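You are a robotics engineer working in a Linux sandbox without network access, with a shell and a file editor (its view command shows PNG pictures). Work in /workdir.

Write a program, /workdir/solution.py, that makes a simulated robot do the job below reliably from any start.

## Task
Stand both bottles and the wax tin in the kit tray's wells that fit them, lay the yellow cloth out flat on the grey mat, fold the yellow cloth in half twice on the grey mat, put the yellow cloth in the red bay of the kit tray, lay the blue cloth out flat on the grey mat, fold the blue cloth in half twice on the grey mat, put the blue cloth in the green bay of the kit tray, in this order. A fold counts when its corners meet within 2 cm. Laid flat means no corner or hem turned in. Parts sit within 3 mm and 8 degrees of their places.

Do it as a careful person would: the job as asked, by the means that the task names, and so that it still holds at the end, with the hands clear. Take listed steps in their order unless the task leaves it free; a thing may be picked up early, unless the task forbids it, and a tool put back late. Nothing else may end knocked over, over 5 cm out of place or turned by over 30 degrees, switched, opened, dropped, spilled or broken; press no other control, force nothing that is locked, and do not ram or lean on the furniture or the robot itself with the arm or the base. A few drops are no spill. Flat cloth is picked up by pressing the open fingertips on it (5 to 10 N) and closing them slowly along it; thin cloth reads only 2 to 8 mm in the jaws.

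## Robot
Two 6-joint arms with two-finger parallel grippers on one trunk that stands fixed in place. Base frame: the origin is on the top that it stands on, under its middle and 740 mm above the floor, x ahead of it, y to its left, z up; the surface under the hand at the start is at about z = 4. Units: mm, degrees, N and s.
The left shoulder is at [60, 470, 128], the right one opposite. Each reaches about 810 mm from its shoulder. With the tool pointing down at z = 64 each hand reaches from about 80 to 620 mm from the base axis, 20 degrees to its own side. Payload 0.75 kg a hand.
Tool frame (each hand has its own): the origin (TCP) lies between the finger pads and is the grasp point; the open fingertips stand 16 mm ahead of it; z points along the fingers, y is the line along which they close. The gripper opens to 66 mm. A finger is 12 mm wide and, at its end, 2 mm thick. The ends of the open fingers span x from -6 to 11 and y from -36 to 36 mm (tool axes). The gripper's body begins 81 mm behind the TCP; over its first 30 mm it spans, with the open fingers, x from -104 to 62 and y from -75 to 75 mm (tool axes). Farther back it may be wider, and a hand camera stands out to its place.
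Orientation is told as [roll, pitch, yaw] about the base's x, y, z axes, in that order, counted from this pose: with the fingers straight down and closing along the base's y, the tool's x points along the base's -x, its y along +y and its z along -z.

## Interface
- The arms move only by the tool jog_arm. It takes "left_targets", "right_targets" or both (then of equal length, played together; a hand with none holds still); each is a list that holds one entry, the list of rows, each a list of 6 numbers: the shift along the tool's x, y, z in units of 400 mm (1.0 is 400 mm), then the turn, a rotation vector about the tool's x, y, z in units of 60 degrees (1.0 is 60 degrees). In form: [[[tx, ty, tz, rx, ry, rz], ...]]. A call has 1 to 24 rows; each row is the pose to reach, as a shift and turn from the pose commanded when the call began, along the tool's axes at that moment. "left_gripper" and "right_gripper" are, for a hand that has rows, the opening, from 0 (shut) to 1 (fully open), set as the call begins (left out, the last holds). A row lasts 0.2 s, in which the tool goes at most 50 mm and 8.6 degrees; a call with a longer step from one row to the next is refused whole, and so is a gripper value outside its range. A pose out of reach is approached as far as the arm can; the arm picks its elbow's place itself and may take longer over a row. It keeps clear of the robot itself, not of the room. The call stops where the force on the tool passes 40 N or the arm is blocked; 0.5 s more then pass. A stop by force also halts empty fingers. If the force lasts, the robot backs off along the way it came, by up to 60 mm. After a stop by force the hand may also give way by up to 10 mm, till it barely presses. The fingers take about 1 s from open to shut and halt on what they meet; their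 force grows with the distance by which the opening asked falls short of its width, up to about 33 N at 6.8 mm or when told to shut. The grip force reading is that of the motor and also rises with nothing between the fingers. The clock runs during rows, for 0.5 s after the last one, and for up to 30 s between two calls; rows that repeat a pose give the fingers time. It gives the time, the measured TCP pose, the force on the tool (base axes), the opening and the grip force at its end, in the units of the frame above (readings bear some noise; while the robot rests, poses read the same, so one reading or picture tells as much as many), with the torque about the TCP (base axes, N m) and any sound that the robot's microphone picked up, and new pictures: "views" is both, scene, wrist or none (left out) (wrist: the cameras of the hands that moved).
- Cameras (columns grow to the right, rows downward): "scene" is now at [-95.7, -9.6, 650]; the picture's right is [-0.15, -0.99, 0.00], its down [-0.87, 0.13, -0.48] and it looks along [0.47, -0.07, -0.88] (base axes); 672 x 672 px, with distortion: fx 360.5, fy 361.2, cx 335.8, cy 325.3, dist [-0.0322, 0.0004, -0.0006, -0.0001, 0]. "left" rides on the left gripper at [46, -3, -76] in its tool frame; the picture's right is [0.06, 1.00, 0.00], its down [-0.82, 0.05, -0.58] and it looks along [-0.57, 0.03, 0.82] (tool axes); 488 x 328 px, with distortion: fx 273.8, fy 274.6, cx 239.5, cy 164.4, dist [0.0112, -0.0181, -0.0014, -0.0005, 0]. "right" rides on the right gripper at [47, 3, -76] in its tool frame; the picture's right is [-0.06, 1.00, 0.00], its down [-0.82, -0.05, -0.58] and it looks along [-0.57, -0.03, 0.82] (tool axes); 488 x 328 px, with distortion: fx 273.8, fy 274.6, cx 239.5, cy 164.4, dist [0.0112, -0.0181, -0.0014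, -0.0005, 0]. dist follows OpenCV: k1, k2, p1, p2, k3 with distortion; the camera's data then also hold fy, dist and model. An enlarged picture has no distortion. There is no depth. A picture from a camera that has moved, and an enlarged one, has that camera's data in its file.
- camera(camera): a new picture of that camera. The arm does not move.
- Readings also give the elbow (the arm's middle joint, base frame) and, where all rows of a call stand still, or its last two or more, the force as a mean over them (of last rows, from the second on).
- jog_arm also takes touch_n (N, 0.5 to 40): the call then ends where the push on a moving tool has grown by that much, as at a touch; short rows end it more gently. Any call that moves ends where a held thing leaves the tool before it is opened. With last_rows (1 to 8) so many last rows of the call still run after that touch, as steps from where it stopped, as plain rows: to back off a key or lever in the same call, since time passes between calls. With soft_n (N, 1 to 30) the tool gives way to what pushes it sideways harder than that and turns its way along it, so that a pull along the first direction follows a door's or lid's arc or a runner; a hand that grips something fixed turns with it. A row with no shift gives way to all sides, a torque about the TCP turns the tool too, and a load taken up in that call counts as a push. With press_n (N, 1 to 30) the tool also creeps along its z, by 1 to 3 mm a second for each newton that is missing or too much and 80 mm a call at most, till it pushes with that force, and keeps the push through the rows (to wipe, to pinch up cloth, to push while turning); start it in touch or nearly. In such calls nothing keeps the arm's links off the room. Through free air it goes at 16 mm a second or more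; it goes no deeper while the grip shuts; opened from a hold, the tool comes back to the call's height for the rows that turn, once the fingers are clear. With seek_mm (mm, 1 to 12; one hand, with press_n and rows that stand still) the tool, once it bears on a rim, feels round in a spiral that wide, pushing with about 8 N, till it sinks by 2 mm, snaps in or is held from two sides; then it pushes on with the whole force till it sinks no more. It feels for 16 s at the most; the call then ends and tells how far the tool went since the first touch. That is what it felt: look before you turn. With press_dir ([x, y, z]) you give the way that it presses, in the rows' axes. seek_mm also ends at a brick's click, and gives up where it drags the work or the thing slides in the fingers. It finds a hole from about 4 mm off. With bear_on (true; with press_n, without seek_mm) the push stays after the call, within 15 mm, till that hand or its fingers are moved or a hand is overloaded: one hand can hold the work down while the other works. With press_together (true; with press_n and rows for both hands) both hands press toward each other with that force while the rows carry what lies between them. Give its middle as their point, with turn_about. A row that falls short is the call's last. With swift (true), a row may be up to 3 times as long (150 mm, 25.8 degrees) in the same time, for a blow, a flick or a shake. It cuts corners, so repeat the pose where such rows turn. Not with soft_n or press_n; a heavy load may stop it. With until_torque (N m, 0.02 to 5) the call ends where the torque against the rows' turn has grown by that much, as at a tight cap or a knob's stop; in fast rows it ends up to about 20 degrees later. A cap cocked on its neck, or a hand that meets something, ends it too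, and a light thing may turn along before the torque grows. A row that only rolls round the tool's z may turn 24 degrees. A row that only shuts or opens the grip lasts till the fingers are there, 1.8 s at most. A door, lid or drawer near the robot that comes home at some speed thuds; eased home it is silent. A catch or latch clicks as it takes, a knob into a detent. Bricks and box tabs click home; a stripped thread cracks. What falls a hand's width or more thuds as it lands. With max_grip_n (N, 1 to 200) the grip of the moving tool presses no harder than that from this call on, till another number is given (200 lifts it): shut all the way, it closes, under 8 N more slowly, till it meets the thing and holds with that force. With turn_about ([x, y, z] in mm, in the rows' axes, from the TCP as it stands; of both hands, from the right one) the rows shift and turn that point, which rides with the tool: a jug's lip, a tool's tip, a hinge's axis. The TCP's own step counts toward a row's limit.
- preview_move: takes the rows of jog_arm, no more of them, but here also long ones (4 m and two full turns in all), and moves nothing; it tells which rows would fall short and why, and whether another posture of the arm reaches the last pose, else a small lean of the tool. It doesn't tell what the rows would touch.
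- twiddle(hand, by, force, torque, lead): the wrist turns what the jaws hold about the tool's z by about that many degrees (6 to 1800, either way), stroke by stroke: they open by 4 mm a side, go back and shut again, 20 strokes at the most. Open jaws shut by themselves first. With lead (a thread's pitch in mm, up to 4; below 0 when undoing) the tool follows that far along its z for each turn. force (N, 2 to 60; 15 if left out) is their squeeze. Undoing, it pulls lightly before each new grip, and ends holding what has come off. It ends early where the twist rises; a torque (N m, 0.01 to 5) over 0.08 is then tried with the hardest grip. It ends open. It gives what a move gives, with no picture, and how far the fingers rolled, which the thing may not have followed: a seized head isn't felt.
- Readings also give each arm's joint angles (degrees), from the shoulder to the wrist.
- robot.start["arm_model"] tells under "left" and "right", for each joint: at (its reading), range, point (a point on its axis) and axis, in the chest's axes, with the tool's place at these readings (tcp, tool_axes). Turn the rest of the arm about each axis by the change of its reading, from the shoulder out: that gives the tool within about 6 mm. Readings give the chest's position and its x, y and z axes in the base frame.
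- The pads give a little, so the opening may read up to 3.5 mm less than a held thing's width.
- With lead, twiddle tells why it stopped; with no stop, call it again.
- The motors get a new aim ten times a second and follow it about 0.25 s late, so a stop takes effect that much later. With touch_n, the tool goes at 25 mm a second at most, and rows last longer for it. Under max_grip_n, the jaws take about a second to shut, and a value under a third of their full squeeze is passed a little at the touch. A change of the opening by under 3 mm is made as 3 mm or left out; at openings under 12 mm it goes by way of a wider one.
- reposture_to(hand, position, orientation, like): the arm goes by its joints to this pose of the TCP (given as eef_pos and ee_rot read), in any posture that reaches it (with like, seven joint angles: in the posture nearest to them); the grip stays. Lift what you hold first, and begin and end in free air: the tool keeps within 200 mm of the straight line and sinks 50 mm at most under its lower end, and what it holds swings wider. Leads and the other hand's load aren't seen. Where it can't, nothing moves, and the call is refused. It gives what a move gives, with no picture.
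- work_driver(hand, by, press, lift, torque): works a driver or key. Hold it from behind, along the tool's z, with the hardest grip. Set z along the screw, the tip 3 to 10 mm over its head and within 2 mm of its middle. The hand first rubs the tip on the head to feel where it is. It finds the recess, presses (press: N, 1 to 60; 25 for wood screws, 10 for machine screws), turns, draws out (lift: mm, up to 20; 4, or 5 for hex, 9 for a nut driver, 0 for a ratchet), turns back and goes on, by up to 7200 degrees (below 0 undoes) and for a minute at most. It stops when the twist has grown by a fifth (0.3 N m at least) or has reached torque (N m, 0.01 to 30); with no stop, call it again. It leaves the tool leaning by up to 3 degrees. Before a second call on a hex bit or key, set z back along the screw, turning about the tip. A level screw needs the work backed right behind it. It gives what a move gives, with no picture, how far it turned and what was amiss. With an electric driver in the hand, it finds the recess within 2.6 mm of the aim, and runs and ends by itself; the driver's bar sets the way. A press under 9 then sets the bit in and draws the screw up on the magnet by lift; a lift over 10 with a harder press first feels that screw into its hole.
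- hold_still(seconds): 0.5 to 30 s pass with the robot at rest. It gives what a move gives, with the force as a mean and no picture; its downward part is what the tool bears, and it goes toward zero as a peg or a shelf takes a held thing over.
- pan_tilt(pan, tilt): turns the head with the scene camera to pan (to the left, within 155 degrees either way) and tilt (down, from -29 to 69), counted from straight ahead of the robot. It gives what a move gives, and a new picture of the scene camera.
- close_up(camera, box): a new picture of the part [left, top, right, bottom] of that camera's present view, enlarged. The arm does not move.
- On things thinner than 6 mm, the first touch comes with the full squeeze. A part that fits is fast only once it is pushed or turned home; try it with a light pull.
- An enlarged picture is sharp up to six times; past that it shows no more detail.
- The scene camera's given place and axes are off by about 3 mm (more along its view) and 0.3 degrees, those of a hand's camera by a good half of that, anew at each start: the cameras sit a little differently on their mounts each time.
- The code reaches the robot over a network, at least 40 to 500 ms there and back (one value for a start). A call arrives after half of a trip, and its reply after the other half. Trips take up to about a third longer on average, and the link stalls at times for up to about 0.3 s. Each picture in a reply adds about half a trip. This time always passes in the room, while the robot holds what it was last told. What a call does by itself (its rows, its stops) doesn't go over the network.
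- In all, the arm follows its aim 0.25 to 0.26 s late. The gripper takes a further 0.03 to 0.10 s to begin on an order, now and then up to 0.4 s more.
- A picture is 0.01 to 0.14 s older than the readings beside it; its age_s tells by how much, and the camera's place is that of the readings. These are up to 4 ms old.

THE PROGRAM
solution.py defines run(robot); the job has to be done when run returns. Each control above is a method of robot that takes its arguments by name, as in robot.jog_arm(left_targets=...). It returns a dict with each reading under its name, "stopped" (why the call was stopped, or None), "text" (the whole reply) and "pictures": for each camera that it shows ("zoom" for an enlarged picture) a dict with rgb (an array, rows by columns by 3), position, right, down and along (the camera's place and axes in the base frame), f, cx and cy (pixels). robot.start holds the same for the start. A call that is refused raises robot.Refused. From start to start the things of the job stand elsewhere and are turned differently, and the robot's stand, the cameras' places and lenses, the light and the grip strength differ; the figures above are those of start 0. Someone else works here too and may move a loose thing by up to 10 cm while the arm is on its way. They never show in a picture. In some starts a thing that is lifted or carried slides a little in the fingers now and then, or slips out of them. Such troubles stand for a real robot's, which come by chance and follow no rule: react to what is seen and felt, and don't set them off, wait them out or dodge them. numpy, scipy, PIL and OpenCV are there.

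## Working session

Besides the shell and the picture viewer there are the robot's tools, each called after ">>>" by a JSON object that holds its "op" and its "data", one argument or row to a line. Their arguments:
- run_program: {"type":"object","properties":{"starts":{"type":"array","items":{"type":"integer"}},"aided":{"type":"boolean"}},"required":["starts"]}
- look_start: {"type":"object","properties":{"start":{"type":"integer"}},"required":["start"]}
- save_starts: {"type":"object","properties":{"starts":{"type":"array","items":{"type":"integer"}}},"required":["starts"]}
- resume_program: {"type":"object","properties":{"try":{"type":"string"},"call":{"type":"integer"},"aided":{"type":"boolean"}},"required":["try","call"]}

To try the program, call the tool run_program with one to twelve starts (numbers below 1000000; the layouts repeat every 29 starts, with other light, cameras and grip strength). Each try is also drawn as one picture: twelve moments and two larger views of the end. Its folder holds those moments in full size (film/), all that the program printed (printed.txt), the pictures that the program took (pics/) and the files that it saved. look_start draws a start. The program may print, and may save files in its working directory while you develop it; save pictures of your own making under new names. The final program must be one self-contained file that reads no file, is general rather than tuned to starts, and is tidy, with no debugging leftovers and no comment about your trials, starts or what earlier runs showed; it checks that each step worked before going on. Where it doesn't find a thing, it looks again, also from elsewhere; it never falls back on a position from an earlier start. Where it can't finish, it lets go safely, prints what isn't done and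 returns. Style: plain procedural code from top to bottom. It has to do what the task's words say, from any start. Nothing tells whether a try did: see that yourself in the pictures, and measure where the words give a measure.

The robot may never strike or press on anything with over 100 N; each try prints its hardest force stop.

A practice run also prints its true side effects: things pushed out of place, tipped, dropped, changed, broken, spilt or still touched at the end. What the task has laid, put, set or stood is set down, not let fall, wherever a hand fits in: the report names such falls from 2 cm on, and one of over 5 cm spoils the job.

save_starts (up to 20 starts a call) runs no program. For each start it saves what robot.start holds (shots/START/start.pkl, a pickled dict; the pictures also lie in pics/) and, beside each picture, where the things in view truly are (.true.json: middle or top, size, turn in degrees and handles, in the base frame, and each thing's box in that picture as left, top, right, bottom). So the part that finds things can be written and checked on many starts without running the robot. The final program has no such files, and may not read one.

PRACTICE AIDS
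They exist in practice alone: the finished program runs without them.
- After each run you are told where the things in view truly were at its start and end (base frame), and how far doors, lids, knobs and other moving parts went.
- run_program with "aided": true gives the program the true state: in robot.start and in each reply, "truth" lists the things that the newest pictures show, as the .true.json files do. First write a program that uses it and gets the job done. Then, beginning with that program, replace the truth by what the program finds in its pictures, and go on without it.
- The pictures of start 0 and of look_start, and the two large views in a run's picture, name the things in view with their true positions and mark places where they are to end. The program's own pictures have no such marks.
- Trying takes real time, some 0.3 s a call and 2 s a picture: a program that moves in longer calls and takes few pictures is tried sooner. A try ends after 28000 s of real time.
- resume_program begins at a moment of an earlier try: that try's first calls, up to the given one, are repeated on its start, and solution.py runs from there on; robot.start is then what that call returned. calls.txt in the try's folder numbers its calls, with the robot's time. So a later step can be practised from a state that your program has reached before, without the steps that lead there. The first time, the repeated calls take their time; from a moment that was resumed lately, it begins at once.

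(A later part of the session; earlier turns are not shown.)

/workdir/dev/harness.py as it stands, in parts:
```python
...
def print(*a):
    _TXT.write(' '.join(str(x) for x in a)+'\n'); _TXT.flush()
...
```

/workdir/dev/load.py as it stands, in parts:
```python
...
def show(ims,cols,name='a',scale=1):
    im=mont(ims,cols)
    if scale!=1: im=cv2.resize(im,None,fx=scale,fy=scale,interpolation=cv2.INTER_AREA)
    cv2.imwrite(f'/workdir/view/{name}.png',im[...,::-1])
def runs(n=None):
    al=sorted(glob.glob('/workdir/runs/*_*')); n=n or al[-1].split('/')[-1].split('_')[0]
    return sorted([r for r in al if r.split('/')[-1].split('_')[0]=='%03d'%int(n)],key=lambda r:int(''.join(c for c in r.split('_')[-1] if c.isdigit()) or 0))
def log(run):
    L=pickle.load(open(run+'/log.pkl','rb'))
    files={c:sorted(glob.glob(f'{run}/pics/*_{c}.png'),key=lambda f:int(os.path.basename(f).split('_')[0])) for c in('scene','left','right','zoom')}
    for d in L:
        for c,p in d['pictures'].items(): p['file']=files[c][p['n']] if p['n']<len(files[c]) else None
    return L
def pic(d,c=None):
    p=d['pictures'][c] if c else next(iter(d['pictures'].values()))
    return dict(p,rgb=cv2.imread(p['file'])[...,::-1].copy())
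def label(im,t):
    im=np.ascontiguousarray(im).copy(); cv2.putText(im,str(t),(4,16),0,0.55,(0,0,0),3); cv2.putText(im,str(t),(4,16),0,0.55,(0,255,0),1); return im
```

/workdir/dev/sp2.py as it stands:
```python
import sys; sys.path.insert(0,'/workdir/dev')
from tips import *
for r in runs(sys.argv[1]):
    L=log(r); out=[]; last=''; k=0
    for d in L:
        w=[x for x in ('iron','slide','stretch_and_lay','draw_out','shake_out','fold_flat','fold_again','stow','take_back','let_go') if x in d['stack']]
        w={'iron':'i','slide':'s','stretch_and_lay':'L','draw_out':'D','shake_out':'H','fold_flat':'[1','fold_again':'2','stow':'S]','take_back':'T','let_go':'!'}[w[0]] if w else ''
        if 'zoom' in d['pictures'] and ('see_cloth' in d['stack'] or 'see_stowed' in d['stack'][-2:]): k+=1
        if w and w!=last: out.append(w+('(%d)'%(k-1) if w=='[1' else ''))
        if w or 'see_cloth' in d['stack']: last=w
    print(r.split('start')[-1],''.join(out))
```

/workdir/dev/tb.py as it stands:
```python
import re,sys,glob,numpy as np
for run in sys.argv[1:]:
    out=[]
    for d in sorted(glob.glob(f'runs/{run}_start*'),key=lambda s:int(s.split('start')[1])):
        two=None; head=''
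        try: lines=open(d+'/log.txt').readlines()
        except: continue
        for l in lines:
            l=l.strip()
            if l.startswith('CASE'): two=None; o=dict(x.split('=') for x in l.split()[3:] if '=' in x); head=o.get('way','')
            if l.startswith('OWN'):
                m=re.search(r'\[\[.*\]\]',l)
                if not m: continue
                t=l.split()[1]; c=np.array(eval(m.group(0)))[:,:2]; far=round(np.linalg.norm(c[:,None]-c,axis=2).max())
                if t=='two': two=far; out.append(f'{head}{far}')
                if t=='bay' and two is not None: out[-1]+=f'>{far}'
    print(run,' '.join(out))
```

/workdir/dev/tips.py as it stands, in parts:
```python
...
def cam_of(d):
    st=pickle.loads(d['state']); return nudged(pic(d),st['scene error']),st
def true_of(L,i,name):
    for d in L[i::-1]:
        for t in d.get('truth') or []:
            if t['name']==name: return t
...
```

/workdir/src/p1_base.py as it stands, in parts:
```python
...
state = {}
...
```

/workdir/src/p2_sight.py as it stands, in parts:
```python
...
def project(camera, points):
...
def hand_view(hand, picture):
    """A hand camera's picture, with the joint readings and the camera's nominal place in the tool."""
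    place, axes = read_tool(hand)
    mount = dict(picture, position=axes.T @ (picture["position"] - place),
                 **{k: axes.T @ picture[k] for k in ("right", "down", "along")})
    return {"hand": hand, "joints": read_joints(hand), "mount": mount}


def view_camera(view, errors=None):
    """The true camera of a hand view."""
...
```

```bash
cd /workdir; cat > dev/s5.py <<'EOF'
import re,sys,glob,numpy as np
run=sys.argv[1]
for d in sorted(glob.glob(f'runs/{run}_start*'),key=lambda s:int(s.split('start')[1])):
    out=[]; ph=''; seen=0
    for l in open(d+'/log.txt'):
        l=l.strip()
        if l.startswith('OFF'): out.append('items '+l.split()[-1])
        if l.startswith('CASE'):
            o=dict(x.split('=') for x in l.split()[3:]); out.append('\n   '+l.split()[2][0]+' '+' '.join(k[:2]+v for k,v in list(o.items())[:int(sys.argv[2]) if len(sys.argv)>2 else 1])); ph=''; seen=0
        elif l.startswith('SEEN'): seen+=1
        elif l in('FOLD1','FOLD2','STOW'): ph=l
        elif l.startswith('OWN'):
            t=l.split()[1]; c3=np.array(eval(re.search(r'\[\[.*\]\]',l).group(0))); c=c3[:,:2]; far=round(np.linalg.norm(c[:,None]-c,axis=2).max()); f3=round(np.linalg.norm(c3[:,None]-c3,axis=2).max())
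            if t=='flat': out.append('n%d '%seen+re.search(r't=\d+',l).group(0))
            elif t=='one': out.append('one%d,%d'%(np.linalg.norm(c[0]-c[3]),np.linalg.norm(c[1]-c[2])))
            else: out.append(f'{t}{far}/{f3}')
        elif l.startswith('NEAT'): out[-1]+='' if l.split()[2]=='True' else 'REJ'
        elif l.startswith('TAMP'): out.append(l[-1:]+':')
        elif l.startswith('PINCH') and ph in('FOLD2','STOW'): out.append('g'+re.search(r"'r', ([\d.]+)",l).group(1))
        elif l.startswith('SETBACK') and 'not even' not in l and 'neatly' not in l: out.append('!'+l[8:28].replace(' ','_'))
        elif 'STOP' in l: out.append('STOP')
    print(d.split('start')[1],' '.join(out))
EOF
python3 dev/s5.py 033
```

```text
36 items t=154 
   y fa1 n9 t=596 !out_of_reach 
   y fa0 n5 t=787 !out_of_reach 
   y fa1 n6 t=1035 one7,3 g2.1 two16/22 g3.6 bay14/15 1: tamped19/19 
   b fa0 !time
37 items t=175 
   y fa0 n5 t=353 one3,0 g2.2 two196/196REJ 
   y fa1 n8 t=821 one7,2 g4.3 two18/26 g9.4 !the_layers_were_not_ two32/35 
   y fa0 n9 t=1393 one4,12 g4.3 two21/25 g2.9 bay36/39 1: tamped38/40 
   b fa1 !time
38 items t=185 
   y fa1 n3 t=295 one6,7 g1.8 !the_layers_were_not_ one4,8REJ 
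   y fa0 n5 t=557 one0,2 g2.0 two10/10 g2.9 bay21/25REJ 
   y fa1 n6 t=949 one9,4 g2.2 two24/29 g7.9 !the_layers_were_not_ two25/31 
   y fa0 !time
39 items t=196 
   y fa0 n4 t=363 one4,14 g2.2 two26/27 g2.9 bay37/37REJ 
   y fa1 n5 t=783 one7,14 g2.6 two7/16 g3.5 bay11/26REJ 
   y fa0 !time
40 items t=153 
   y fa0 n5 t=338 one11,8 g2.9 two18/24 g3.6 bay32/34 
   y fa1 n6 t=698 one5,5 g2.1 two11/12 g2.6 bay16/20 1: tamped14/17 
   b fa0 n5 t=1040 one22,8 g2.6 two25/26 g3.4 bay25/25REJ 
   b fa1 !time
58 items t=172 
   y fa1 STOP !stopped_in_row_3_(ri n5 t=339 one14,6 g2.7 two17/28 g6.3 bay14/19 0: tamped17/17 
   b fa0 n5 t=696 one5,4 g2.1 two8/14 g8.7 !the_layers_were_not_ two15/18 g3.0 bay16/19 
   b fa1 n6 t=1100 one4,4 g1.8 !the_layers_were_not_ one50,4REJ 
   b fa0 n5 t=1340 one14,4 g2.1 two9/13 g6.6 bay25/27REJ 
   b fa1 !time
59 items t=170 
   y fa0 n7 t=407 one1,2 g1.9 two75/75 g2.6 bay71/72REJ 
   y fa1 STOP n7 t=821 one3,7 g2.6 two19/25 g8.3 !the_layers_were_not_ two32/32 
   y fa0 n6 t=1220 one5,14 g1.9 two175/176REJ 
   y fa1 !time
60 items t=163 
   y fa1 n6 t=372 one2,2 g4.9 two35/36 
   y fa0 n10 t=885 one3,2 g1.7 !the_layers_were_not_ one5,4 g2.0 two7/10 g7.5 !the_layers_were_not_ two24/30 
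   y fa1 n6 t=1254 STOP !stopped_in_row_5_(ri 
   y fa0 n4 t=1398 one7,12 g2.1 two27/28 g4.0 bay28/31REJ 
   y fa1 !time
61 items t=175 
   y fa0 n10 t=559 one5,2 g4.6 two16/18REJ 
   y fa1 n9 t=1067 one15,8 g2.3 two25/25 g2.6 bay37/37REJ 
   y fa0 !time
62 items t=176 items t=212 items t=270 
   y fa1 n5 t=482 one4,8 g2.2 two38/39REJ 
   y fa0 n15 t=1360 one9,6 g7.3 !the_layers_were_not_ one12,6 g2.1 two16/21 g2.9 bay11/20 1: tamped11/17 
   b fa1 !time
63 items t=152 
   y fa0 n5 t=313 one7,6 g3.2 two9/18 g2.9 bay21/33REJ 
   y fa1 n11 t=908 !out_of_reach 
   y fa0 !the_cloth_was_not_ca !time
64 items t=155 
   y fa1 STOP !stopped_in_row_4_(ri n9 t=529 one25,8 g2.1 two30/31REJ 
   y fa0 STOP !stopped_in_row_4_(ri n17 t=1287 one4,15 g8.9 !the_layers_were_not_ one14,15REJ 
   y fa1 STOP !time
```

```bash
cd /workdir; cat > dev/s6.py <<'EOF'
import re,sys,glob,numpy as np
run=sys.argv[1]; rows=[]; want=sys.argv[2]
f=lambda c:' '.join('%3d,%3d,%2d'%tuple(p) for p in c); order=[1,2,3,0]
for d in sorted(glob.glob(f'runs/{run}_start*'),key=lambda s:int(s.split('start')[1])):
    n=0; k={'one':-1,'two':-1,'bay':-1}
    for l in open(d+'/log.txt'):
        l=l.strip()
        if l.startswith('CASE'):
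            o=dict(x.split('=') for x in l.split()[3:]); n+=1; head=' '.join(k_[:2]+o[k_] for k_ in want.split(','))+' '+d.split('start')[1]+l.split()[2][0]; row=None
        elif l.startswith('PINCH') and row: row.append('g'+re.search(r"'r', ([\d.]+)",l).group(1))
        elif l.startswith('OWN'):
            t=l.split()[1]; c=np.array(eval(re.search(r'\[\[.*\]\]',l).group(0)))
            if t in k: k[t]+=1
            if t=='one':
                ref=c[order[0]]*[1,1,0]; e=c-ref; e[[0,3],1]-=253; row=[head,'#%d'%k[t],f(e[order][1:])]; rows.append(row)
            if t=='two': row.append('#%d '%k[t]+f((c-ref)[order]))
            if t=='bay': row.append('#%d '%k[t]+f(((c-c[order[0]]*[1,1,0])*[-1,-1,1])[order][1:]))
for r in sorted(rows): print('|'.join(r))
EOF
python3 dev/s6.py 033 fade; grep -h "out of reach" -B3 runs/033_start36/log.txt | cut -c1-200 | head -12; grep -h STOP runs/033_*/log.txt | cut -c1-250
```

```text
fa0 37y|#0|  0,  0,13   0,  0, 8   2,  3, 8|g2.2|#0   0,  0, 5 -13,-16, 9 -23,-13,21 -31,179, 6
fa0 37y|#2|  9, -8,25  16,-15, 8  14,-11, 8|g4.3|#3   1, -2, 5   4,-21,16  10,-20,18   4,-23,19|g2.9|#0  19,-22,14  29,-21,21  26,-24,20
fa0 38y|#2|  1, -2,22   4, -1,13   4, -1,12|g2.0|#0   3,  0, 5  -1, -9, 7   8, -4, 7   1, -6,10|g2.9|#0  -8,-19,16   8,-15,14   6,-16,24
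fa0 39y|#0| -3, 14,16  -3,  9, 5  -4,  5, 5|g2.2|#0  -1,  2, 5  -1, 10, 9  -9,-15,13 -12, -7,16|g2.9|#0   4,  6, 6  11,-30, 6   9,-18,20
fa0 40b|#2| -5,  7, 6  -4,  8,15 -17,-10, 6|g2.6|#2   0,  1, 5  -6,  3, 6 -16,-16, 9 -24, -7,10|g3.4|#2   5, -4, 6  10,-23, 9   2,-16,17
fa0 40y|#0|  2, -8, 7  -2,-11, 8  -4,  0, 8|g2.9|#0   1, -1, 5  -4,-14, 5  -8,-13,13 -11,-14,21|g3.6|#0  18, -3, 7  15, -9, 9  27,-18,16
fa0 58b|#1| -2,  4,12  -2, -2,14  -2,  3, 5|g2.1|#1   0,  0, 5  -2,  0,10  -1,  2,10  -8,  0,17|g8.7|#2 -35,  9,27 -30,  3,36 -35, -4,34 -38, -6,37|g3.0|#1   1, -9,18  -1,-13,17  -5,-15,22
fa0 58b|#4|  3,  3,22   1,-13,11   7,  0,13|g2.1|#3   3, -2, 5   3, -5, 9   7,  2,16   4, -6,17|g6.6|#2   7, -1, 7  22,  6,13  25, -4,14
fa0 59y|#0| -1,  2,18   1,  1,11   0,  1, 5|g1.9|#0   0,  0, 7  -1, -2, 7 -10,-11, 8 -48, 54, 9|g2.6|#0   7,-11,24   4,-25,25 -38, 32,13
fa0 59y|#2| 11,-10,25  13,-16,10  16,-12,11|g1.9|#3   0, -4, 8  -4,-23,20  -1,-22,17 -12,152, 9
fa0 60y|#1| -2,  2,20  -5,  1,15  -2,  0, 5|g1.7
fa0 60y|#2| -2,  4,22  -6,  0, 5 -11,  0, 5|g2.0|#1   0, -2, 5  -4, -8,12   0, -6,14  -4, -7,13|g7.5|#2 -14, -4, 5 -35,-14,17 -33,-13,23 -35,-15,23
fa0 60y|#3| -1,-12,16   1,-14,13   2, -7, 5|g2.1|#3   2,  2, 7  -8,-23, 4  -5,-21, 5 -12,-14,25|g4.0|#0  14,-24, 7  17,-20, 6  10,-25,31
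fa0 61y|#0| -1, -2, 9  -7, -2, 7  -5,  3, 6|g4.6|#0  -4,  3, 5  -6,  0, 5  -1,-12, 6   1,-12,14
fa0 62y|#1| -3, -6, 9   4, -8, 9   2,  1, 5|g7.3
fa0 62y|#2| -3, -6,10  -5,-11,10   2, -1, 5|g2.1|#1   2, -1, 5  -5,-15,10  -1,-11,16  -1, -1,25|g2.9|#0  -5, -9,10   6, -6,18   3, -1,26
fa0 63y|#0|  0,  6,10  -7, -5,16  -1,  0, 5|g3.2|#0   0,  0, 5  -8, -5,10  -6, -3, 9  -7,  1,22|g2.9|#0 -13,-17,21 -10,-15,21 -13,-14,33
fa0 64y|#1| 12, -9, 5  15,-16, 7  14,-12, 8|g8.9
fa0 64y|#2| 12, -9, 5  -1,-28, 6   9,-17, 7
fa1 36y|#0|  3, -2,10  -1, -7,15  -2,  0, 5|g2.1|#0   2,  1, 5   1, -2, 6  12,  9, 9   3,  8,26|g3.6|#0  -1, -9,13   2,  0, 6  10,  0,16
fa1 37y|#1|  1, -2, 5   2, -5,11  -3,  0, 5|g4.3|#1   0,  0, 5  -2,-11, 5  -6,-17,10 -15, -5,26|g9.4|#2 -17, -7,10 -18,-14,16 -36,-19,22 -44,  5,28
fa1 38y|#0| -1,  7,12   1,  8, 5   0,  2, 5|g1.8
fa1 38y|#1|  0,  8,12  -7,  5, 6  -9,  1, 5
fa1 38y|#3|  2,  4, 9  12,  3,10  17, -5, 5|g2.2|#1  -3,  4, 5   6, 15, 5  -6, -6,21  -2,  9,23|g7.9|#2 -19,  4, 5 -19,  5,11 -35,-14,24 -29,  7,29
fa1 39y|#1|-10, 10,19  -5, -7,16  -5,-14, 6|g2.6|#1   0,  0, 5  -6, -2, 8  -4, -1, 7  -6,  4,19|g3.5|#1  -2, -1,16  -3, -7,16  -9, -6,30
fa1 40y|#1|  3, -5, 8  -5, -5,10  -2,  0, 8|g2.1|#1   0, -1, 8   2, -5,10  10,  3,10   2, -4,16|g2.6|#1   0, -6,11   0,  5,14   3,-11,26
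fa1 58b|#2|  1,  4, 6   2, -2, 7   3,  2, 5|g1.8
fa1 58b|#3|  1,  4, 6 -37,-51,42 -19, -4, 5
fa1 58y|#0|  2, -6, 5   1,-12,16   2,  2, 5|g2.7|#0   1,  1, 5   2, -5, 5  11,  4, 7   9, 10,28|g6.3|#0   3, -3, 6   2,  6, 6  14,  3,19
fa1 59y|#1| -6,  5,12 -14, -2, 6 -11, -4, 8|g2.6|#1   0, -1, 5  -6, -4, 8 -11, -2,18 -19,  1,21|g8.3|#2 -14,  0,19 -22, -5,19 -40, -4,23 -46, -4,23
fa1 60y|#0|  2, -2, 7   1, -3, 9  -1, -4, 5|g4.9|#0  -1, -1, 5   1, -3, 5 -11,-35,10 -14,-18,27
fa1 61y|#1| -7,  5,23  -2,  2,10 -14, -8,10|g2.3|#1  -3,  4, 5  -2,  8, 9  -3,-17, 8 -11, -1, 8|g2.6|#0  20, 31, 6  30,  1,23  34, 12,13
fa1 62y|#0| -5,  7,10  -4,  3, 8  -8,  4, 5|g2.2|#0  -3,  6, 5 -12, 17, 6  -2,-20,10  -7, -7,27
fa1 64y|#0|  1, -8, 6 -17,-21,26  -2, -1,10|g2.1|#0   1, -2, 6  -1, -8, 6 -17, 15, 8  11,  3,13
#372 _fold_flat>fold_flat>carry>move  t=610.1 w=5 |l n5 [343.8  52.8  64.   94.2  -1.7   2.5] F[-0.3, -0.5, -6.5] g2.1/6.1 |r n5 [ 364.7 -177.4   71.3  -85.6   -2.1   -1.9] F[5.1, 5.6, -4.6] g2.1/8.5
#373 _fold_flat>fold_flat>carry>move  t=613.9 w=10 |l n15 [410.3  45.2 186.7  89.6   0.9  -1.1] F[-13.9, 17.7, -8.8] g2.1/6.6 |r n15 [ 408.2 -184.4  181.6  -90.6    0.8    0.9] F[-2.7, -2.5, 0.4] g2.1
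#374 _fold_flat>fold_flat>carry>move  t=618.1 w=13 |l n19 [231.8  42.8  38.4  77.6  17.7   0.6] F[3.3, -13.2, -3.1] g2.1/6.5 |r n19 [ 239.1 -186.2   43.7  -80.2   23.2    2. ] F[3.5, 9.3, -2.7] g2.1/9
   SETBACK out of reach
--
#487 _fold_flat>fold_flat>carry>move  t=801.2 w=4 |l n5 [352.9  76.1  65.6  87.2  -1.8   2.5] F[-0.6, -1.1, -6.7] g2.1/5.5 |r n5 [ 342.  -155.2   70.1  -92.4   -1.7   -1.5] F[1.2, 1.8, -6.3] g2.1/10.0
#488 _fold_flat>fold_flat>carry>move  t=804.8 w=9 |l n15 [409.3  45.2 185.6  90.4   2.4  -3.2] F[-12.4, 17.3, -7.5] g2.1/5.9 |r n15 [ 410.8 -184.1  181.6  -90.1    0.7    0.8] F[-8.9, -6.6, -3.8] g2.1
#489 _fold_flat>fold_flat>carry>move  t=809.1 w=11 |l n19 [235.2  43.7  38.4  79.5  18.1   0.9] F[1.8, -12.3, -2.5] g2.1/5.4 |r n19 [ 235.2 -185.7   44.   -78.3   23.6    2.3] F[2.0, 7.7, -2.4] g2.1/9
   SETBACK out of reach
#122 spread>stretch_and_lay>carry>move  t=188.6 w=4 |l n24 [270.  310.7  40.6 -20.2  -1.3  -0.4] F[0.3, -1.5, 3.7] g1.5/30.8 |r n24 [262.1 156.4  27.5  19.4  21.4  17. ] F[-3.4, -17.4, 1.0] g1.8/33.3 STOP stopped in row 3 (right hand): the force on t
#385 stretch_and_lay>set_down>descend>move  t=678.2 w=6 |l n4 [ 323.    93.7   43.5 -131.9   20.4  -17. ] F[4.2, -0.6, -2.1] g1.6/33.2 |r n4 [ 285.4 -122.8   34.1  135.3   17.6   17.8] F[1.1, 1.6, -1.7] g1.6/32.8 STOP stopped in row 4 (left hand): th
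#752 _fold_flat>fold_flat>carry>move  t=1269.6 w=4 |l n5 [380.8  98.4  52.9  88.8  -1.9   2.1] F[2.1, -1.7, 0.6] g1.7/27.7 |r n5 [ 371.  -137.9   55.7  -91.    -1.7   -2. ] F[-2.6, -1.3, -0.2] g0.0/0.1 STOP stopped in row 5 (right hand): the held thi
#151 spread>stretch_and_lay>carry>move  t=232.4 w=6 |l n24 [ 367.2  179.2   98.9 -190.4   -8.2   -4.8] F[2.5, -1.6, 3.1] g1.7/23.7 |r n24 [237.1  41.4  95.5  87.6   5.8   4. ] F[-4.6, -14.3, -1.8] g0.0/18.4 STOP stopped in row 4 (right hand): the hel
#390 shake_out>trail>carry>move  t=633.2 w=4 |r n24 [ 332.6 -122.1   88.8   53.8   -0.8   -0.2] F[-3.4, -5.0, -1.1] g0.0/18.9 STOP stopped in row 4 (right hand): the held thing left the tool; the commanded pose is now the measured one
#829 stretch_and_lay><lambda>>_pinch>pinch  t=1400.0 w=3 |l n3 [ 382.7  106.8   22.9 -115.1  -10.2  -22.3] F[9.6, -7.4, 1.6] g1.3/23.4 |r n3 [323.9 -35.3  23.8 121.7 -11.8  22. ] F[8.1, 8.8, 0.7] g3.0/6.4 STOP stopped in row 3 (left hand): the force 
```

```bash
cd /workdir; cat > dev/pk.py <<'EOF'
import sys; sys.path.insert(0,'/workdir/dev')
from tips import *
def peeks(n):
    for r in runs(n):
        L=log(r)
        for i,d in enumerate(L):
            if d['what']=='close_up' and d['args']['camera']=='right':
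                st=pickle.loads(d['state']); state.update(st); state['reply']=L[i-1]; cam=view_camera(hand_view('right',pic(d)))
                c=(np.array(true_of(L,i,st['colour']+' cloth')['own_corners'])+st['shift'])[st['order']]
                yield r.split('start')[-1],('bay' if '_lies_in_bay' in d['stack'] else 'two'),cam,c,L,i
if __name__=='__main__':
    ims=[]
    for s,tag,cam,c,L,i in peeks(sys.argv[1]):
        if tag!=sys.argv[2]: continue
        im=cam['rgb'].copy()
        for k,p in enumerate(project(cam,c)): cv2.circle(im,tuple(p.astype(int)),4,[(255,0,0),(0,160,0),(0,0,0),(255,0,255)][k],-1)
        ims.append(label(im,f"{s} {np.linalg.norm(c[:,None,:2]-c[:,:2],axis=2).max():.0f}"))
    a,b=int(sys.argv[3]),int(sys.argv[4]); print(len(ims),ims[0].shape); show(ims[a:b],3)
EOF
python3 dev/pk.py 033 two 0 9
```

```text
20 (327, 488, 3)
```

View /workdir/view/a.png

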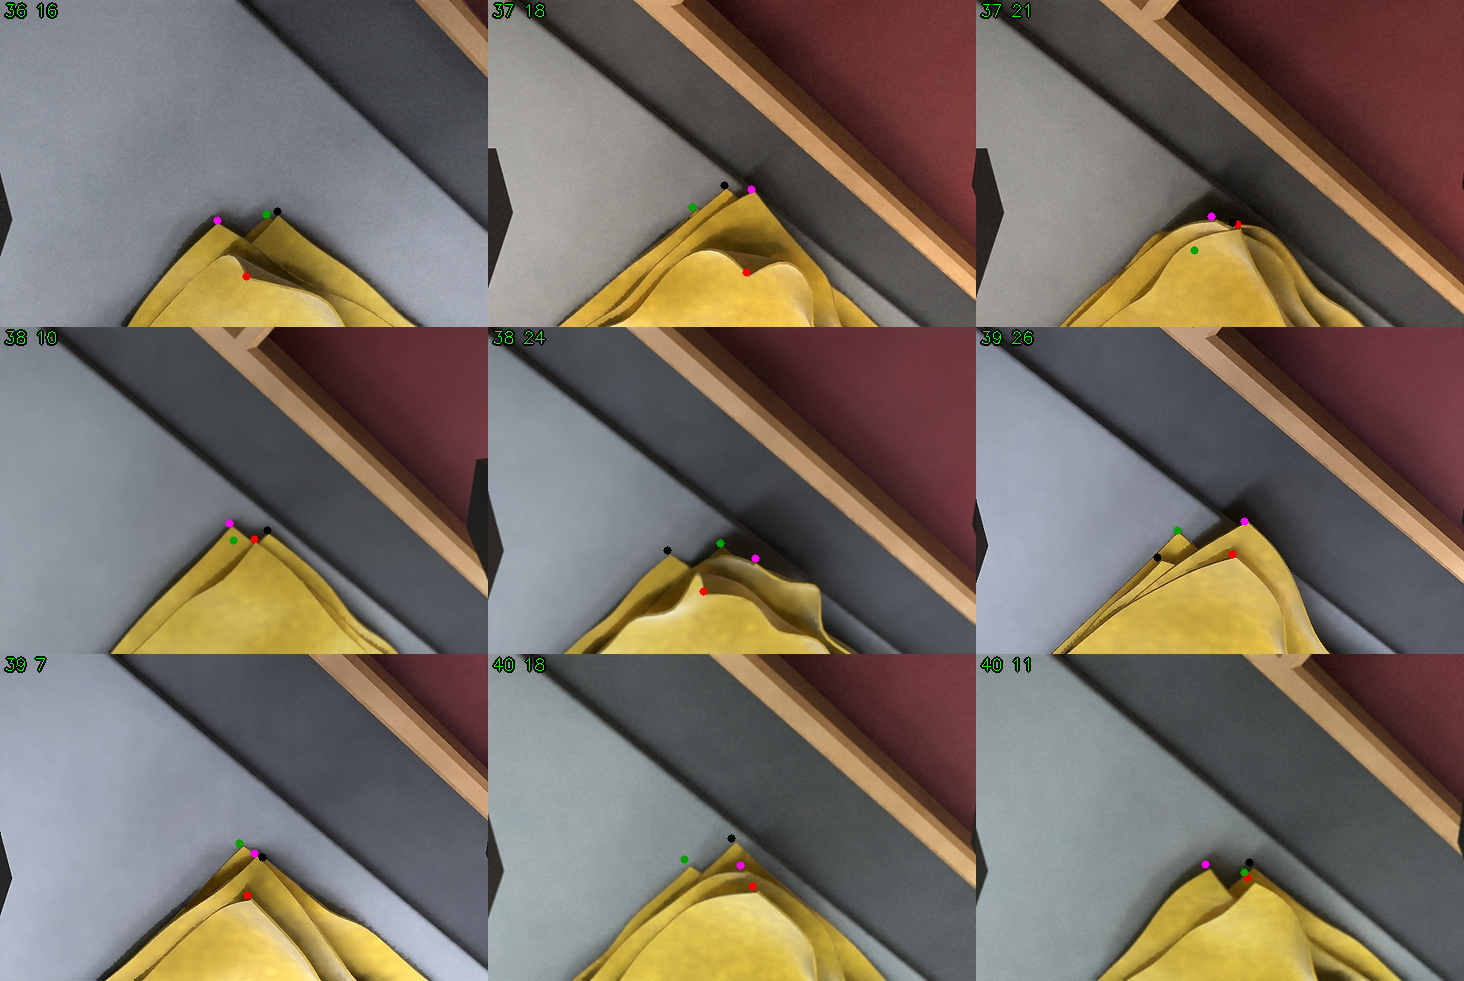

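```bash
cd /workdir; cat > dev/v4.py <<'EOF'
import sys; sys.path.insert(0,'/workdir/dev')
from tips import *
n,tag,cols,S=sys.argv[1],sys.argv[2],int(sys.argv[3]),int(sys.argv[4]); ims=[]; C={}
for a in sys.argv[5:]:
    s,nth=a.split(':'); r=[r for r in runs(n) if r.split('start')[-1]==s][0]; L=C.setdefault(r,None) or log(r); C[r]=L
    lines=open(r+'/log.txt').read().split('\n')
    for tg,nt in zip(tag.split(','),nth.split(',')):
        hits=[int([x for x in lines[:k] if x.startswith('#') and 'zoom:' in x][-1].split()[0][1:]) for k,l in enumerate(lines) if l.strip().startswith('OWN '+tg)]
        i=hits[int(nt)]; cam,st=cam_of(L[i]); state.update(st); t=true_of(L,i,st['colour']+' cloth')
        c=np.array(t['own_corners'])+st['shift']; c=c[st['order']] if 'order' in st and tg!='flat' else c
        q=project(cam,np.insert(np.array(t['corners'])[:,:2]+st['shift'][:2],2,10,1)); m=q.mean(0); h=np.abs(q-m).max()*1.15
        M=np.array([[S/2/h,0,S/2-m[0]*S/2/h],[0,S/2/h,S/2-m[1]*S/2/h]]); im=cv2.warpAffine(cam['rgb'],M,(S,S),flags=cv2.INTER_CUBIC)
        g=cv2.GaussianBlur(im.astype(np.float32),(0,0),0.7); ref=np.median(g[S//3:2*S//3,S//3:2*S//3].max(2)); im=np.clip(205*(g/ref)**1.8,0,255).astype(np.uint8)
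        for k,p in enumerate(project(cam,c)): cv2.circle(im,tuple((M@[*p,1]).astype(int)),3,[(255,0,0),(0,160,0),(0,0,0),(255,0,255)][k],-1)
        ims.append(label(im,a+' '+tg))
show(ims,cols)
EOF
python3 dev/v4.py 033 bay 4 360 37:0 39:0 40:2 40:0 58:2 60:0 61:0 38:0 63:0 62:0 36:0 40:1
```

```text
(no output)
```

View /workdir/view/a.png

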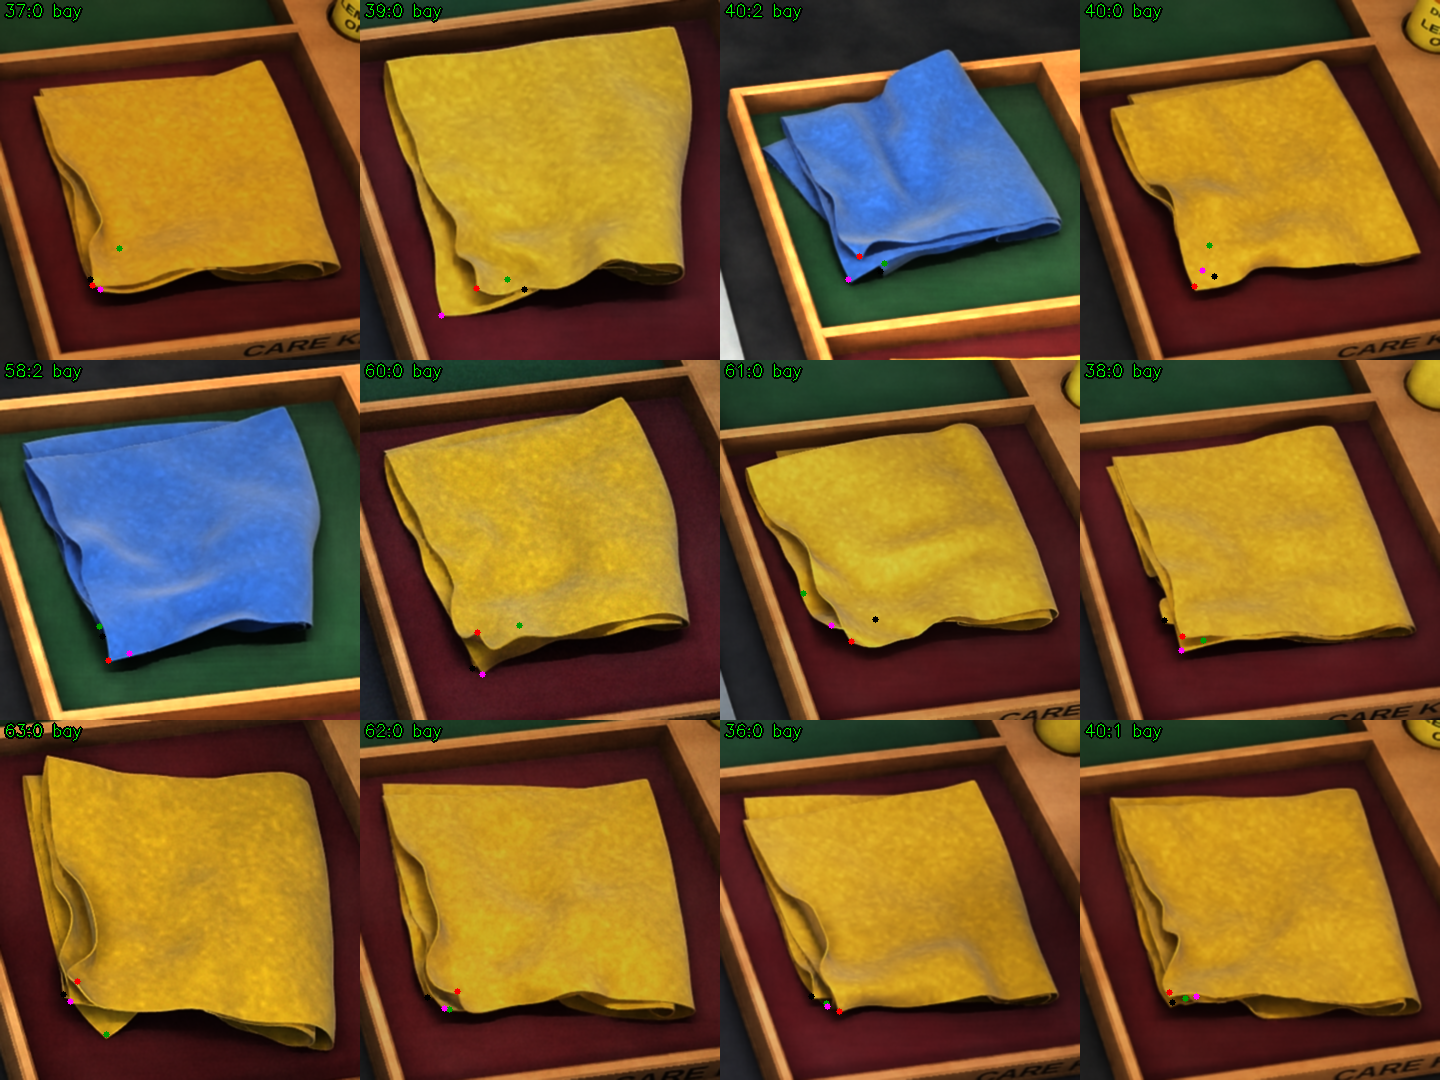

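```bash
cd /workdir; python3 dev/tb.py 023 024 025 026 027 028 029 030 031 2>&1 | cut -c1-400; for r in 026 027 028 029 030 031; do echo "== $r"; grep -A4 -h "^def \(stow\|fold_again\|fold_second\|fold_twice\)" dev/src_$r/p7*.py | grep '"""\|^def' | cut -c1-220; done; grep -h CASE runs/029_start1/log.txt runs/030_start1/log.txt runs/031_start1/log.txt | cut -c1-200
```

```text
023 76>85 120>225 151 127>153 80>95 159>158 186>192
024 80>83 64>74 101>64 127>138 50>50 83>88 60>76 47>52 47>219 35>27 74>71 85>114 38>40 87>38 54>52
025 181 54>62 38 50>64 40 44>55 34>33 60>59 44>41 48>29 32
026 24>33 31>48 11>44 49>58 139 75 52>77 44>42 186 45>54 92 30>33 24>49 118 208 144 50>67 47>44 136 154 54>66 39>42 25>50 42>44 236 60>50
027 L52>52 L133 L137 R20>132 R21>133 L59>27 L29>31 R39>202 R28>199 L14>48 L143 L24>26 L111 L40>21 R27>153
028 R16>13 R24>59 R8>108 R14>41 R14>41 R54>31 R14>23 R164 R14>92 R39>31 R19>20 R6>55 R11>68 R19>59 R14>19 R168 R15>52 R5>21 R17>28 R18>9 R25>34
029 R18>21 R18>16 R163 R11>21 R8>14 R10>15 R34>57 R24>25 R8>17 R16>29 R23>29 R17>15 R9>10 R22>25 R22>48
030 R17>16 R12>47 R31>25 R20>34 R26>42 R54>48
031 
== 026
def fold_again(shape, colour):
    """Fold the folded cloth about its middle line along y, with the fold toward the robot.
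    """
def stow(shape, felt):
    """Take the folded cloth by its spine, turn it to the tray and draw it into its bay."""
== 027
def fold_again(shape):
    """Lay one end of the folded cloth on its other end."""
def stow(shape, felt):
    """Take the folded cloth by the side that faces its bay, and draw it in."""
== 028
def fold_again(shape):
    """Lay the left end of the folded cloth on its right end, hold the fold down and stroke the top hem flat."""
def stow(shape, felt):
    """Lift the folded cloth by its last fold, so that it hangs, and draw it down in its bay."""
== 029
def fold_again(shape):
    """Lay the left end of the folded cloth on its right end, hold the fold down and stroke the top hem flat."""
def stow(shape, felt):
    """Lift the folded cloth by its last fold and draw it into its bay over the far rim, which sweeps its layers straight."""
== 030
def fold_again(shape):
    """Lay the left end of the folded cloth on its right end, hold the fold down and stroke the top hem flat."""
def stow(shape, felt):
    """Lift the folded cloth by its last fold and draw it into its bay over the far rim, which sweeps its layers straight."""
== 031
def fold_again(shape):
    """Lay the left end of the folded cloth on its right end, hold the fold down and stroke the top hem flat."""
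def stow(shape, felt):
    """Lift the folded cloth by its last fold and draw it into its bay over the far rim, which sweeps its layers straight."""
   CASE 1 yellow iron=5.5 way=R pleat=36 tilt=3.5 from=58 over=-6 lanes=((14,12),(46,8)) height=6 bite=46 aside=0
   CASE 1 yellow iron=5.5 way=R pleat=36 tilt=3.5 from=58 over=-6 lanes=((14,12),) height=6 bite=46 aside=20 depth=28 width=44 free=press
   CASE 1 yellow
```

```bash
cd /workdir; python3 - <<'EOF'
import re,glob,numpy as np
order=[1,2,3,0]; f=lambda c:' '.join('%4d,%4d,%3d'%tuple(p) for p in c)
for d in sorted(glob.glob('runs/032_start*')):
    for l in open(d+'/log.txt'):
        l=l.strip()
        if l.startswith('CASE'): o=dict(x.split('=') for x in l.split()[3:])
        if l.startswith(('OWN','WATCH')) and o['hems']=='1':
            t=l.split()[1]; c=np.array(eval(re.search(r'\[\[.*\]\]',l).group(0)))[order]
            if t=='two': two=(c-c[0]*[1,1,0])*[-1,-1,1]
            if t=='in': inn=c; g=l.split()[2]
            if t=='bay':
                ref=c[1:].mean(0)*[1,1,0]; print(d[-2:],o['aside'],o['bite'],g,'\n   two',f(two),'\n   in ',f(inn-ref),'\n   bay',f(c-ref))
EOF
sed -n '/^def stow/,/^def [a-z_]*(/p' dev/src_029/p7*.py; grep -h "CASE" runs/029_start*/log.txt | cut -c1-150 | sort | uniq | head -5
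```

```text
13 18 46 2.2 
   two    0,   0,  5    4, -17, 20   32,  23,  9   31, -13, 14 
   in    45,  39,  6    8, -17, 37   21,  32, 20   13, -12, 23 
   bay   40,  39,  6  -17, -17, 15   13,  33, 12    3, -15, 10
15 32 46 3.4 
   two    0,   0,  5    0,  -5,  6   19,  12, 18   24,   1, 16 
   in    20,  -9, 18   18, -14, 23   13,  10, 34   14,   7, 34 
   bay   -1, -10,  6   -6, -14, 12    3,  10, 19    3,   4, 20
15 32 46 2.9 
   two    0,   0,  5    0,   5, 10   12,  -9,  8   12,   6, 15 
   in    19,  -8, 29   12,  -9, 43   21,  -6, 31   20,  10, 43 
   bay   -1, -11,  8   -5,  -3,  6    3,  -5, 12    1,   9, 20
16 18 46 2.8 
   two    0,   0,  5    3,  -7, 15   19,   6, 10   18,   0, 14 
   in     5, -12, 30    7, -18, 39   16,   6, 25   23,  -1, 23 
   bay  -12,  -4,  6  -14, -13, 20    5,   9,  6    8,   4, 14
17 18 36 2.5 
   two    0,   0,  5    1,  -5, 18   18,  15, 18   24,  10, 22 
   in    -1, -31, 17    4, -21, 38   13,   9, 31   28,   4, 19 
   bay  -19, -19,  6  -13, -12, 20   -1,   8, 19   14,   3, 20
19 32 36 2.8 
   two    0,   0,  5    3,   5, 11   14,   1, 21   10,  -4, 26 
   in    10,  -9, 31    8,   6, 26   19,   1, 38   21, -11, 43 
   bay   -3,  -4,  7   -2,   8, 11    0,   3, 23    2, -12, 28
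20 18 36 2.8 
   two    0,   0,  6    8,   7, 17   23,   6,  8   25,   5, 19 
   in    10, -25, 31    5,  -4, 29    7,  -2, 25   19,   0, 30 
   bay   -9, -16, 11   -6,   0, 15    0,   0, 13    6,   0, 23
21 18 46 3.6 
   two    0,   0,  5    0,  -2,  6   13,   8, 13   15,   2, 24 
   in    10, -11, 10    5, -11, 27   17,   4, 39   31,   3, 43 
   bay   -6,  -9,  6   -6, -10, 10    0,   6, 15    5,   4, 26
23 32 46 2.7 
   two    0,   0,  5    6,   6,  9   18,  16,  6   29,  -1, 26 
   in    20, -16, 34   14,   0, 40   15,   9, 39   32,  -1, 43 
   bay   -6, -15,  9   -6,  -2, 16   -2,   6, 14    8,  -3, 28
def stow(shape, felt):
    """Lift the folded cloth by its last fold and draw it into its bay over the far rim, which sweeps its layers straight."""
    near_left, near_right, far_right, far_left = shape["corners"]
    way, across = unit(near_right + far_right - near_left - far_left), unit(far_left + far_right - near_left - near_right)
    aside = OPTION["aside"]
    line = shape["corners"].mean(0) - aside * across
    fold, tail = edge_at(shape, line, way), edge_at(shape, line, -way)
    p, held = scoop(fold, way, 5, 1.85, 5, OPTION["bite"])
    hang, ahead = distance(held, tail), toward(state["tray"][2])
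    drop, turn = np.hypot(hang, 62 - aside), wrap(heading(ahead) - heading(way))
    middle = placed(np.add(BAYS[felt], [0, -aside]), state["tray"])
    rim, end = middle + (BAY_SIZE[0] / 2 + 4) * ahead, middle + (distance(fold, tail) / 2 + 2 - hang) * ahead

    def hanging(place, z, share=1.0, tilt=25):
        return {"right": holding_pose("right", np.r_[place, z], p[3] + share * turn, tilt * toward(heading(way) + share * turn))}

    carry(*[hanging(tail - (hang + 3) * toward(angle)[0] * way, MAT_TOP + 4 + hang * toward(angle)[1], 0, angle / 3.6) for angle in (18, 40, 60)],
          hanging(tail - 25 * way, drop + 40, 0), pace=12)
    resync("right")
    carry(hanging((tail + rim) / 2, drop + 42, 0.5), hanging(rim + 32 * ahead, drop + 42), pace=18)
    resync("right")
    carry(hanging(rim + 26 * ahead, drop + 14), pace=12, rest=1)
    note("hang", state["colour"])
    down = hanging(end, TRAY_FLOOR + 12)
    carry(hanging(rim - 12 * ahead, drop + 4), hanging(rim - 0.55 * hang * ahead, 0.7 * drop), hanging(end + 24 * ahead, 40), raised(down, 14), pace=12)
    set_down(down, {"right": ahead}, distance(fold, held) - 12, 24)
    return end + (hang - 10) * ahead + (52 - aside) * toward(heading(ahead) - 90)


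def pat(place):
   CASE 0 blue iron=5.5 way=R pleat=36 tilt=5 from=48 over=-6 lanes=((14,12),) height=6 bite=46 aside=20
   CASE 0 yellow iron=5.5 way=R pleat=36 tilt=3.5 from=58 over=-6 lanes=((14,12),(46,8)) height=6 bite=36 aside=0
   CASE 1 yellow iron=5.5 way=R pleat=36 tilt=3.5 from=58 over=-6 lanes=((14,12),(46,8)) height=6 bite=46 aside=0
   CASE 10 yellow iron=5.5 way=R pleat=36 tilt=3.5 from=48 over=-6 lanes=((14,12),) height=6 bite=46 aside=20
   CASE 11 blue iron=5.5 way=R pleat=36 tilt=5 from=58 over=-6 lanes=((14,12),(46,8)) height=6 bite=36 aside=0
```

```bash
cd /workdir; python3 - <<'EOF'
import re,glob,numpy as np
for d in sorted(glob.glob('runs/033_start*')):
    seq=''
    for l in open(d+'/log.txt'):
        l=l.strip()
        if l.startswith('SEEN'): seen=l
        if l.startswith('OWN'):
            t=l.split()[1]; c=np.array(eval(re.search(r'\[\[.*\]\]',l).group(0)))
            if t=='flat':
                s=[round(np.linalg.norm(c[i,:2]-c[i-3,:2])) for i in range(4)]; dg=[round(np.linalg.norm(c[i,:2]-c[i+2,:2])-353.6) for i in (0,1)]
                print('\n'+d[-2:],'z',c[:,2]-4,'sides',np.array(s)-250,'diag',dg,'miss',re.search(r'\] (\[.*?\]) rag (\d+)',seen).groups(),end=' ')
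            if t=='one': print('one',(c[3]-c[0])[:2],(c[2]-c[1])[:2],end=' ')
            if t=='two': print('two',round(np.linalg.norm(c[:,None,:2]-c[:,:2],axis=2).max()),end=' ')
EOF
sed -i "s/'take_back'/'take_off_tray'/g; s/'see_cloth' in d\['stack'\] or 'see_stowed' in d\['stack'\]\[-2:\]/'find_cloth' in d['stack']/; s/if w or 'see_cloth' in/if w or 'find_cloth' in/" dev/sp2.py; echo; python3 dev/sp2.py 033
```

```text
36 z [1 1 1 7] sides [ 3 -1 -2  2] diag [-2, 3] miss ('[2. 3. 7. 1.]', '4') 
36 z [1 2 8 1] sides [-5 -4 -9 -2] diag [2, -16] miss ('[4. 5. 0. 9.]', '5') 
36 z [11 10  1  3] sides [-3 -2 -2 -5] diag [0, -8] miss ('[7. 7. 8. 3.]', '2') one [ 1 -7] [ 3 -2] two 16 
37 z [ 1 14  2  1] sides [0 3 5 3] diag [9, -1] miss ('[0. 8. 0. 3.]', '2') one [-2 -3] [0 0] two 196 
37 z [13  2  1  1] sides [-9  2 -3 -3] diag [0, -9] miss ('[10.  3.  7.  1.]', '3') one [ 5 -5] [ 1 -2] two 18 two 32 
37 z [ 1 14 12  1] sides [-2 -4 -5 -1] diag [1, -9] miss ('[ 2. 14.  0.  3.]', '3') one [ 2 -4] [ 9 -8] two 21 
38 z [ 1 11  1  1] sides [-6 -1  5  5] diag [-5, 7] miss ('[3. 6. 2. 2.]', '2') one [1 6] [-1  7] one [2 4] [0 8] 
38 z [ 1  7 10  1] sides [2 4 6 5] diag [7, 5] miss ('[0. 5. 2. 2.]', '2') one [0 0] [ 1 -2] two 10 
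38 z [19 11  1  1] sides [-14  -1   2  -6] diag [-7, -6] miss ('[13.  6.  7.  5.]', '8') one [-5  8] [2 4] two 24 two 25 
39 z [ 5  7 10 10] sides [ 4 -2 -5 -8] diag [-11, 4] miss ('[4. 4. 2. 2.]', '3') one [1 4] [-3 14] two 26 
39 z [ 1  1 15 10] sides [ -5  -5 -14   1] diag [-16, 0] miss ('[7. 1. 8. 1.]', '4') one [0 7] [-10  10] two 7 
40 z [3 1 1 2] sides [-3  4 -2  1] diag [7, -7] miss ('[3. 5. 1. 8.]', '3') one [  2 -11] [ 2 -8] two 18 
40 z [2 1 1 4] sides [0 3 4 0] diag [6, -1] miss ('[3. 4. 3. 3.]', '2') one [-3 -5] [ 3 -5] two 11 
40 z [ 1 14  1  7] sides [-10  -4   3  -9] diag [-23, 7] miss ('[13.  7.  4.  1.]', '4') one [13 18] [-5  7] two 25 
58 z [14  8  1  9] sides [-3  2 -4 -6] diag [5, -13] miss ('[5. 6. 6. 6.]', '4') one [ -1 -14] [ 2 -6] two 17 
58 z [ 4  1  7 10] sides [ 4  2 -3 -3] diag [2, -1] miss ('[1. 0. 1. 5.]', '3') one [ 0 -5] [-2  4] two 8 two 15 
58 z [10  8  1  1] sides [-2  1 -3  2] diag [1, -2] miss ('[4. 6. 5. 4.]', '2') one [-1 -4] [1 4] one [-18 -47] [1 4] 
58 z [1 9 8 5] sides [-1 -4 -8 -6] diag [2, -16] miss ('[1. 8. 1. 7.]', '4') one [ -6 -13] [3 3] two 9 
59 z [15  1 16  5] sides [-2 -4 -4  0] diag [-5, -2] miss ('[9. 0. 4. 0.]', '5') one [1 0] [-1  2] two 75 
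59 z [6 6 5 1] sides [ -3  -2  -2 -14] diag [-5, -9] miss ('[12.  1.  5.  3.]', '5') one [-3  2] [-6  5] two 19 two 32 
59 z [ 1  1 12  5] sides [ -8 -11  -3  -4] diag [2, -20] miss ('[ 5. 13.  1.  6.]', '5') one [-3 -4] [ 11 -10] two 175 
60 z [15  8  1  1] sides [-8  0  5 -1] diag [-2, 0] miss ('[13.  7.  3.  2.]', '3') one [2 1] [ 2 -2] two 35 
60 z [ 6 15  9  1] sides [-2 -3  1 -6] diag [-5, -1] miss ('[ 2. 13.  0.  6.]', '4') one [-3  1] [-2  2] one [5 0] [-2  4] two 7 two 24 
60 z [ 1  3 12  1] sides [ 3 -4 -8  0] diag [-5, -2] miss ('[7. 3. 5. 7.]', '4') 
60 z [10  1  5  3] sides [-2 -4  4 -2] diag [3, -6] miss ('[8. 4. 3. 4.]', '2') one [-1 -7] [ -1 -12] two 27 
61 z [ 1 13  2  2] sides [ 2  2  2 -1] diag [5, -1] miss ('[2. 9. 1. 6.]', '4') one [-2 -5] [-1 -2] two 16 
61 z [ 1 11 16  1] sides [-10  -6   1  -7] diag [-13, -3] miss ('[12.  5.  2.  3.]', '4') one [12 10] [-7  5] two 25 
62 z [7 1 6 1] sides [ 6 -4 -1 -4] diag [-6, 3] miss ('[7. 1. 7. 3.]', '4') one [ 4 -1] [-5  7] two 38 
62 z [12  1  5  1] sides [-3 -2  2  0] diag [2, -3] miss ('[7. 2. 1. 6.]', '3') one [ 2 -9] [-3 -6] one [ -7 -10] [-3 -6] two 16 
63 z [10 13  2 10] sides [-2  0 -7 -7] diag [-5, -6] miss ('[6. 9. 4. 7.]', '6') one [-6 -5] [0 6] two 9 
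63 z [1 1 1 6] sides [ 1  0 -9 -6] diag [-15, 5] miss ('[2. 8. 1. 1.]', '4') 
64 z [ 1 11  1 19] sides [ -1   1  -8 -16] diag [9, -28] miss ('[1. 6. 3. 6.]', '5') one [-15 -20] [ 1 -8] two 30 
64 z [ 1 14  1  1] sides [-4 -3  1  4] diag [4, -5] miss ('[ 1. 13.  3.  6.]', '2') one [ 1 -4] [12 -9] one [-10 -11] [12 -9] 
36 LLLiiLLi[1(8)!HLii[1(13)!HLLii[1(19)2S]DLLii!
37 DLii[1(4)2!HLiiLii[1(12)2S]!HLLiiLii[1(21)2S]!
38 Li[1(2)2!HDLi[1(7)2S]!TLLii[1(14)2S]!HLLiiL!
39 DLi[1(3)2S]!TLLi[1(9)2S]!TDLHLLii!
40 DLLi[1(4)2S]!TLLLi[1(11)2S]DLii[1(16)2S]!TLDDHD!
58 L!LLi[1(4)2S]DLLi[1(9)2S]!S]!TLLLi[1(16)2!HLLi[1(21)2S]!
59 DLLiii[1(6)2S]!TLLLii[1(14)2S]!HLLii[1(20)2!HL!
60 DLLii[1(5)2!HLLiiiLii[1(15)2!2S]!HLLii[1(21)!Lii[1(25)2S]!
61 DLLiiLiii[1(9)2!HLiiLiii[1(18)2S]!TLLi!
62 DLLi[1(4)2!HDLHLLLLiiiLii[1(19)2!2S]!
63 LLii[1(4)2S]!TLLLiiiLii[1(16)!HLLLLHLL!DLH!
64 DL!DHDDLi[1(8)2!H!DDHLLLHLLLiiLii[1(25)2!HL!
```

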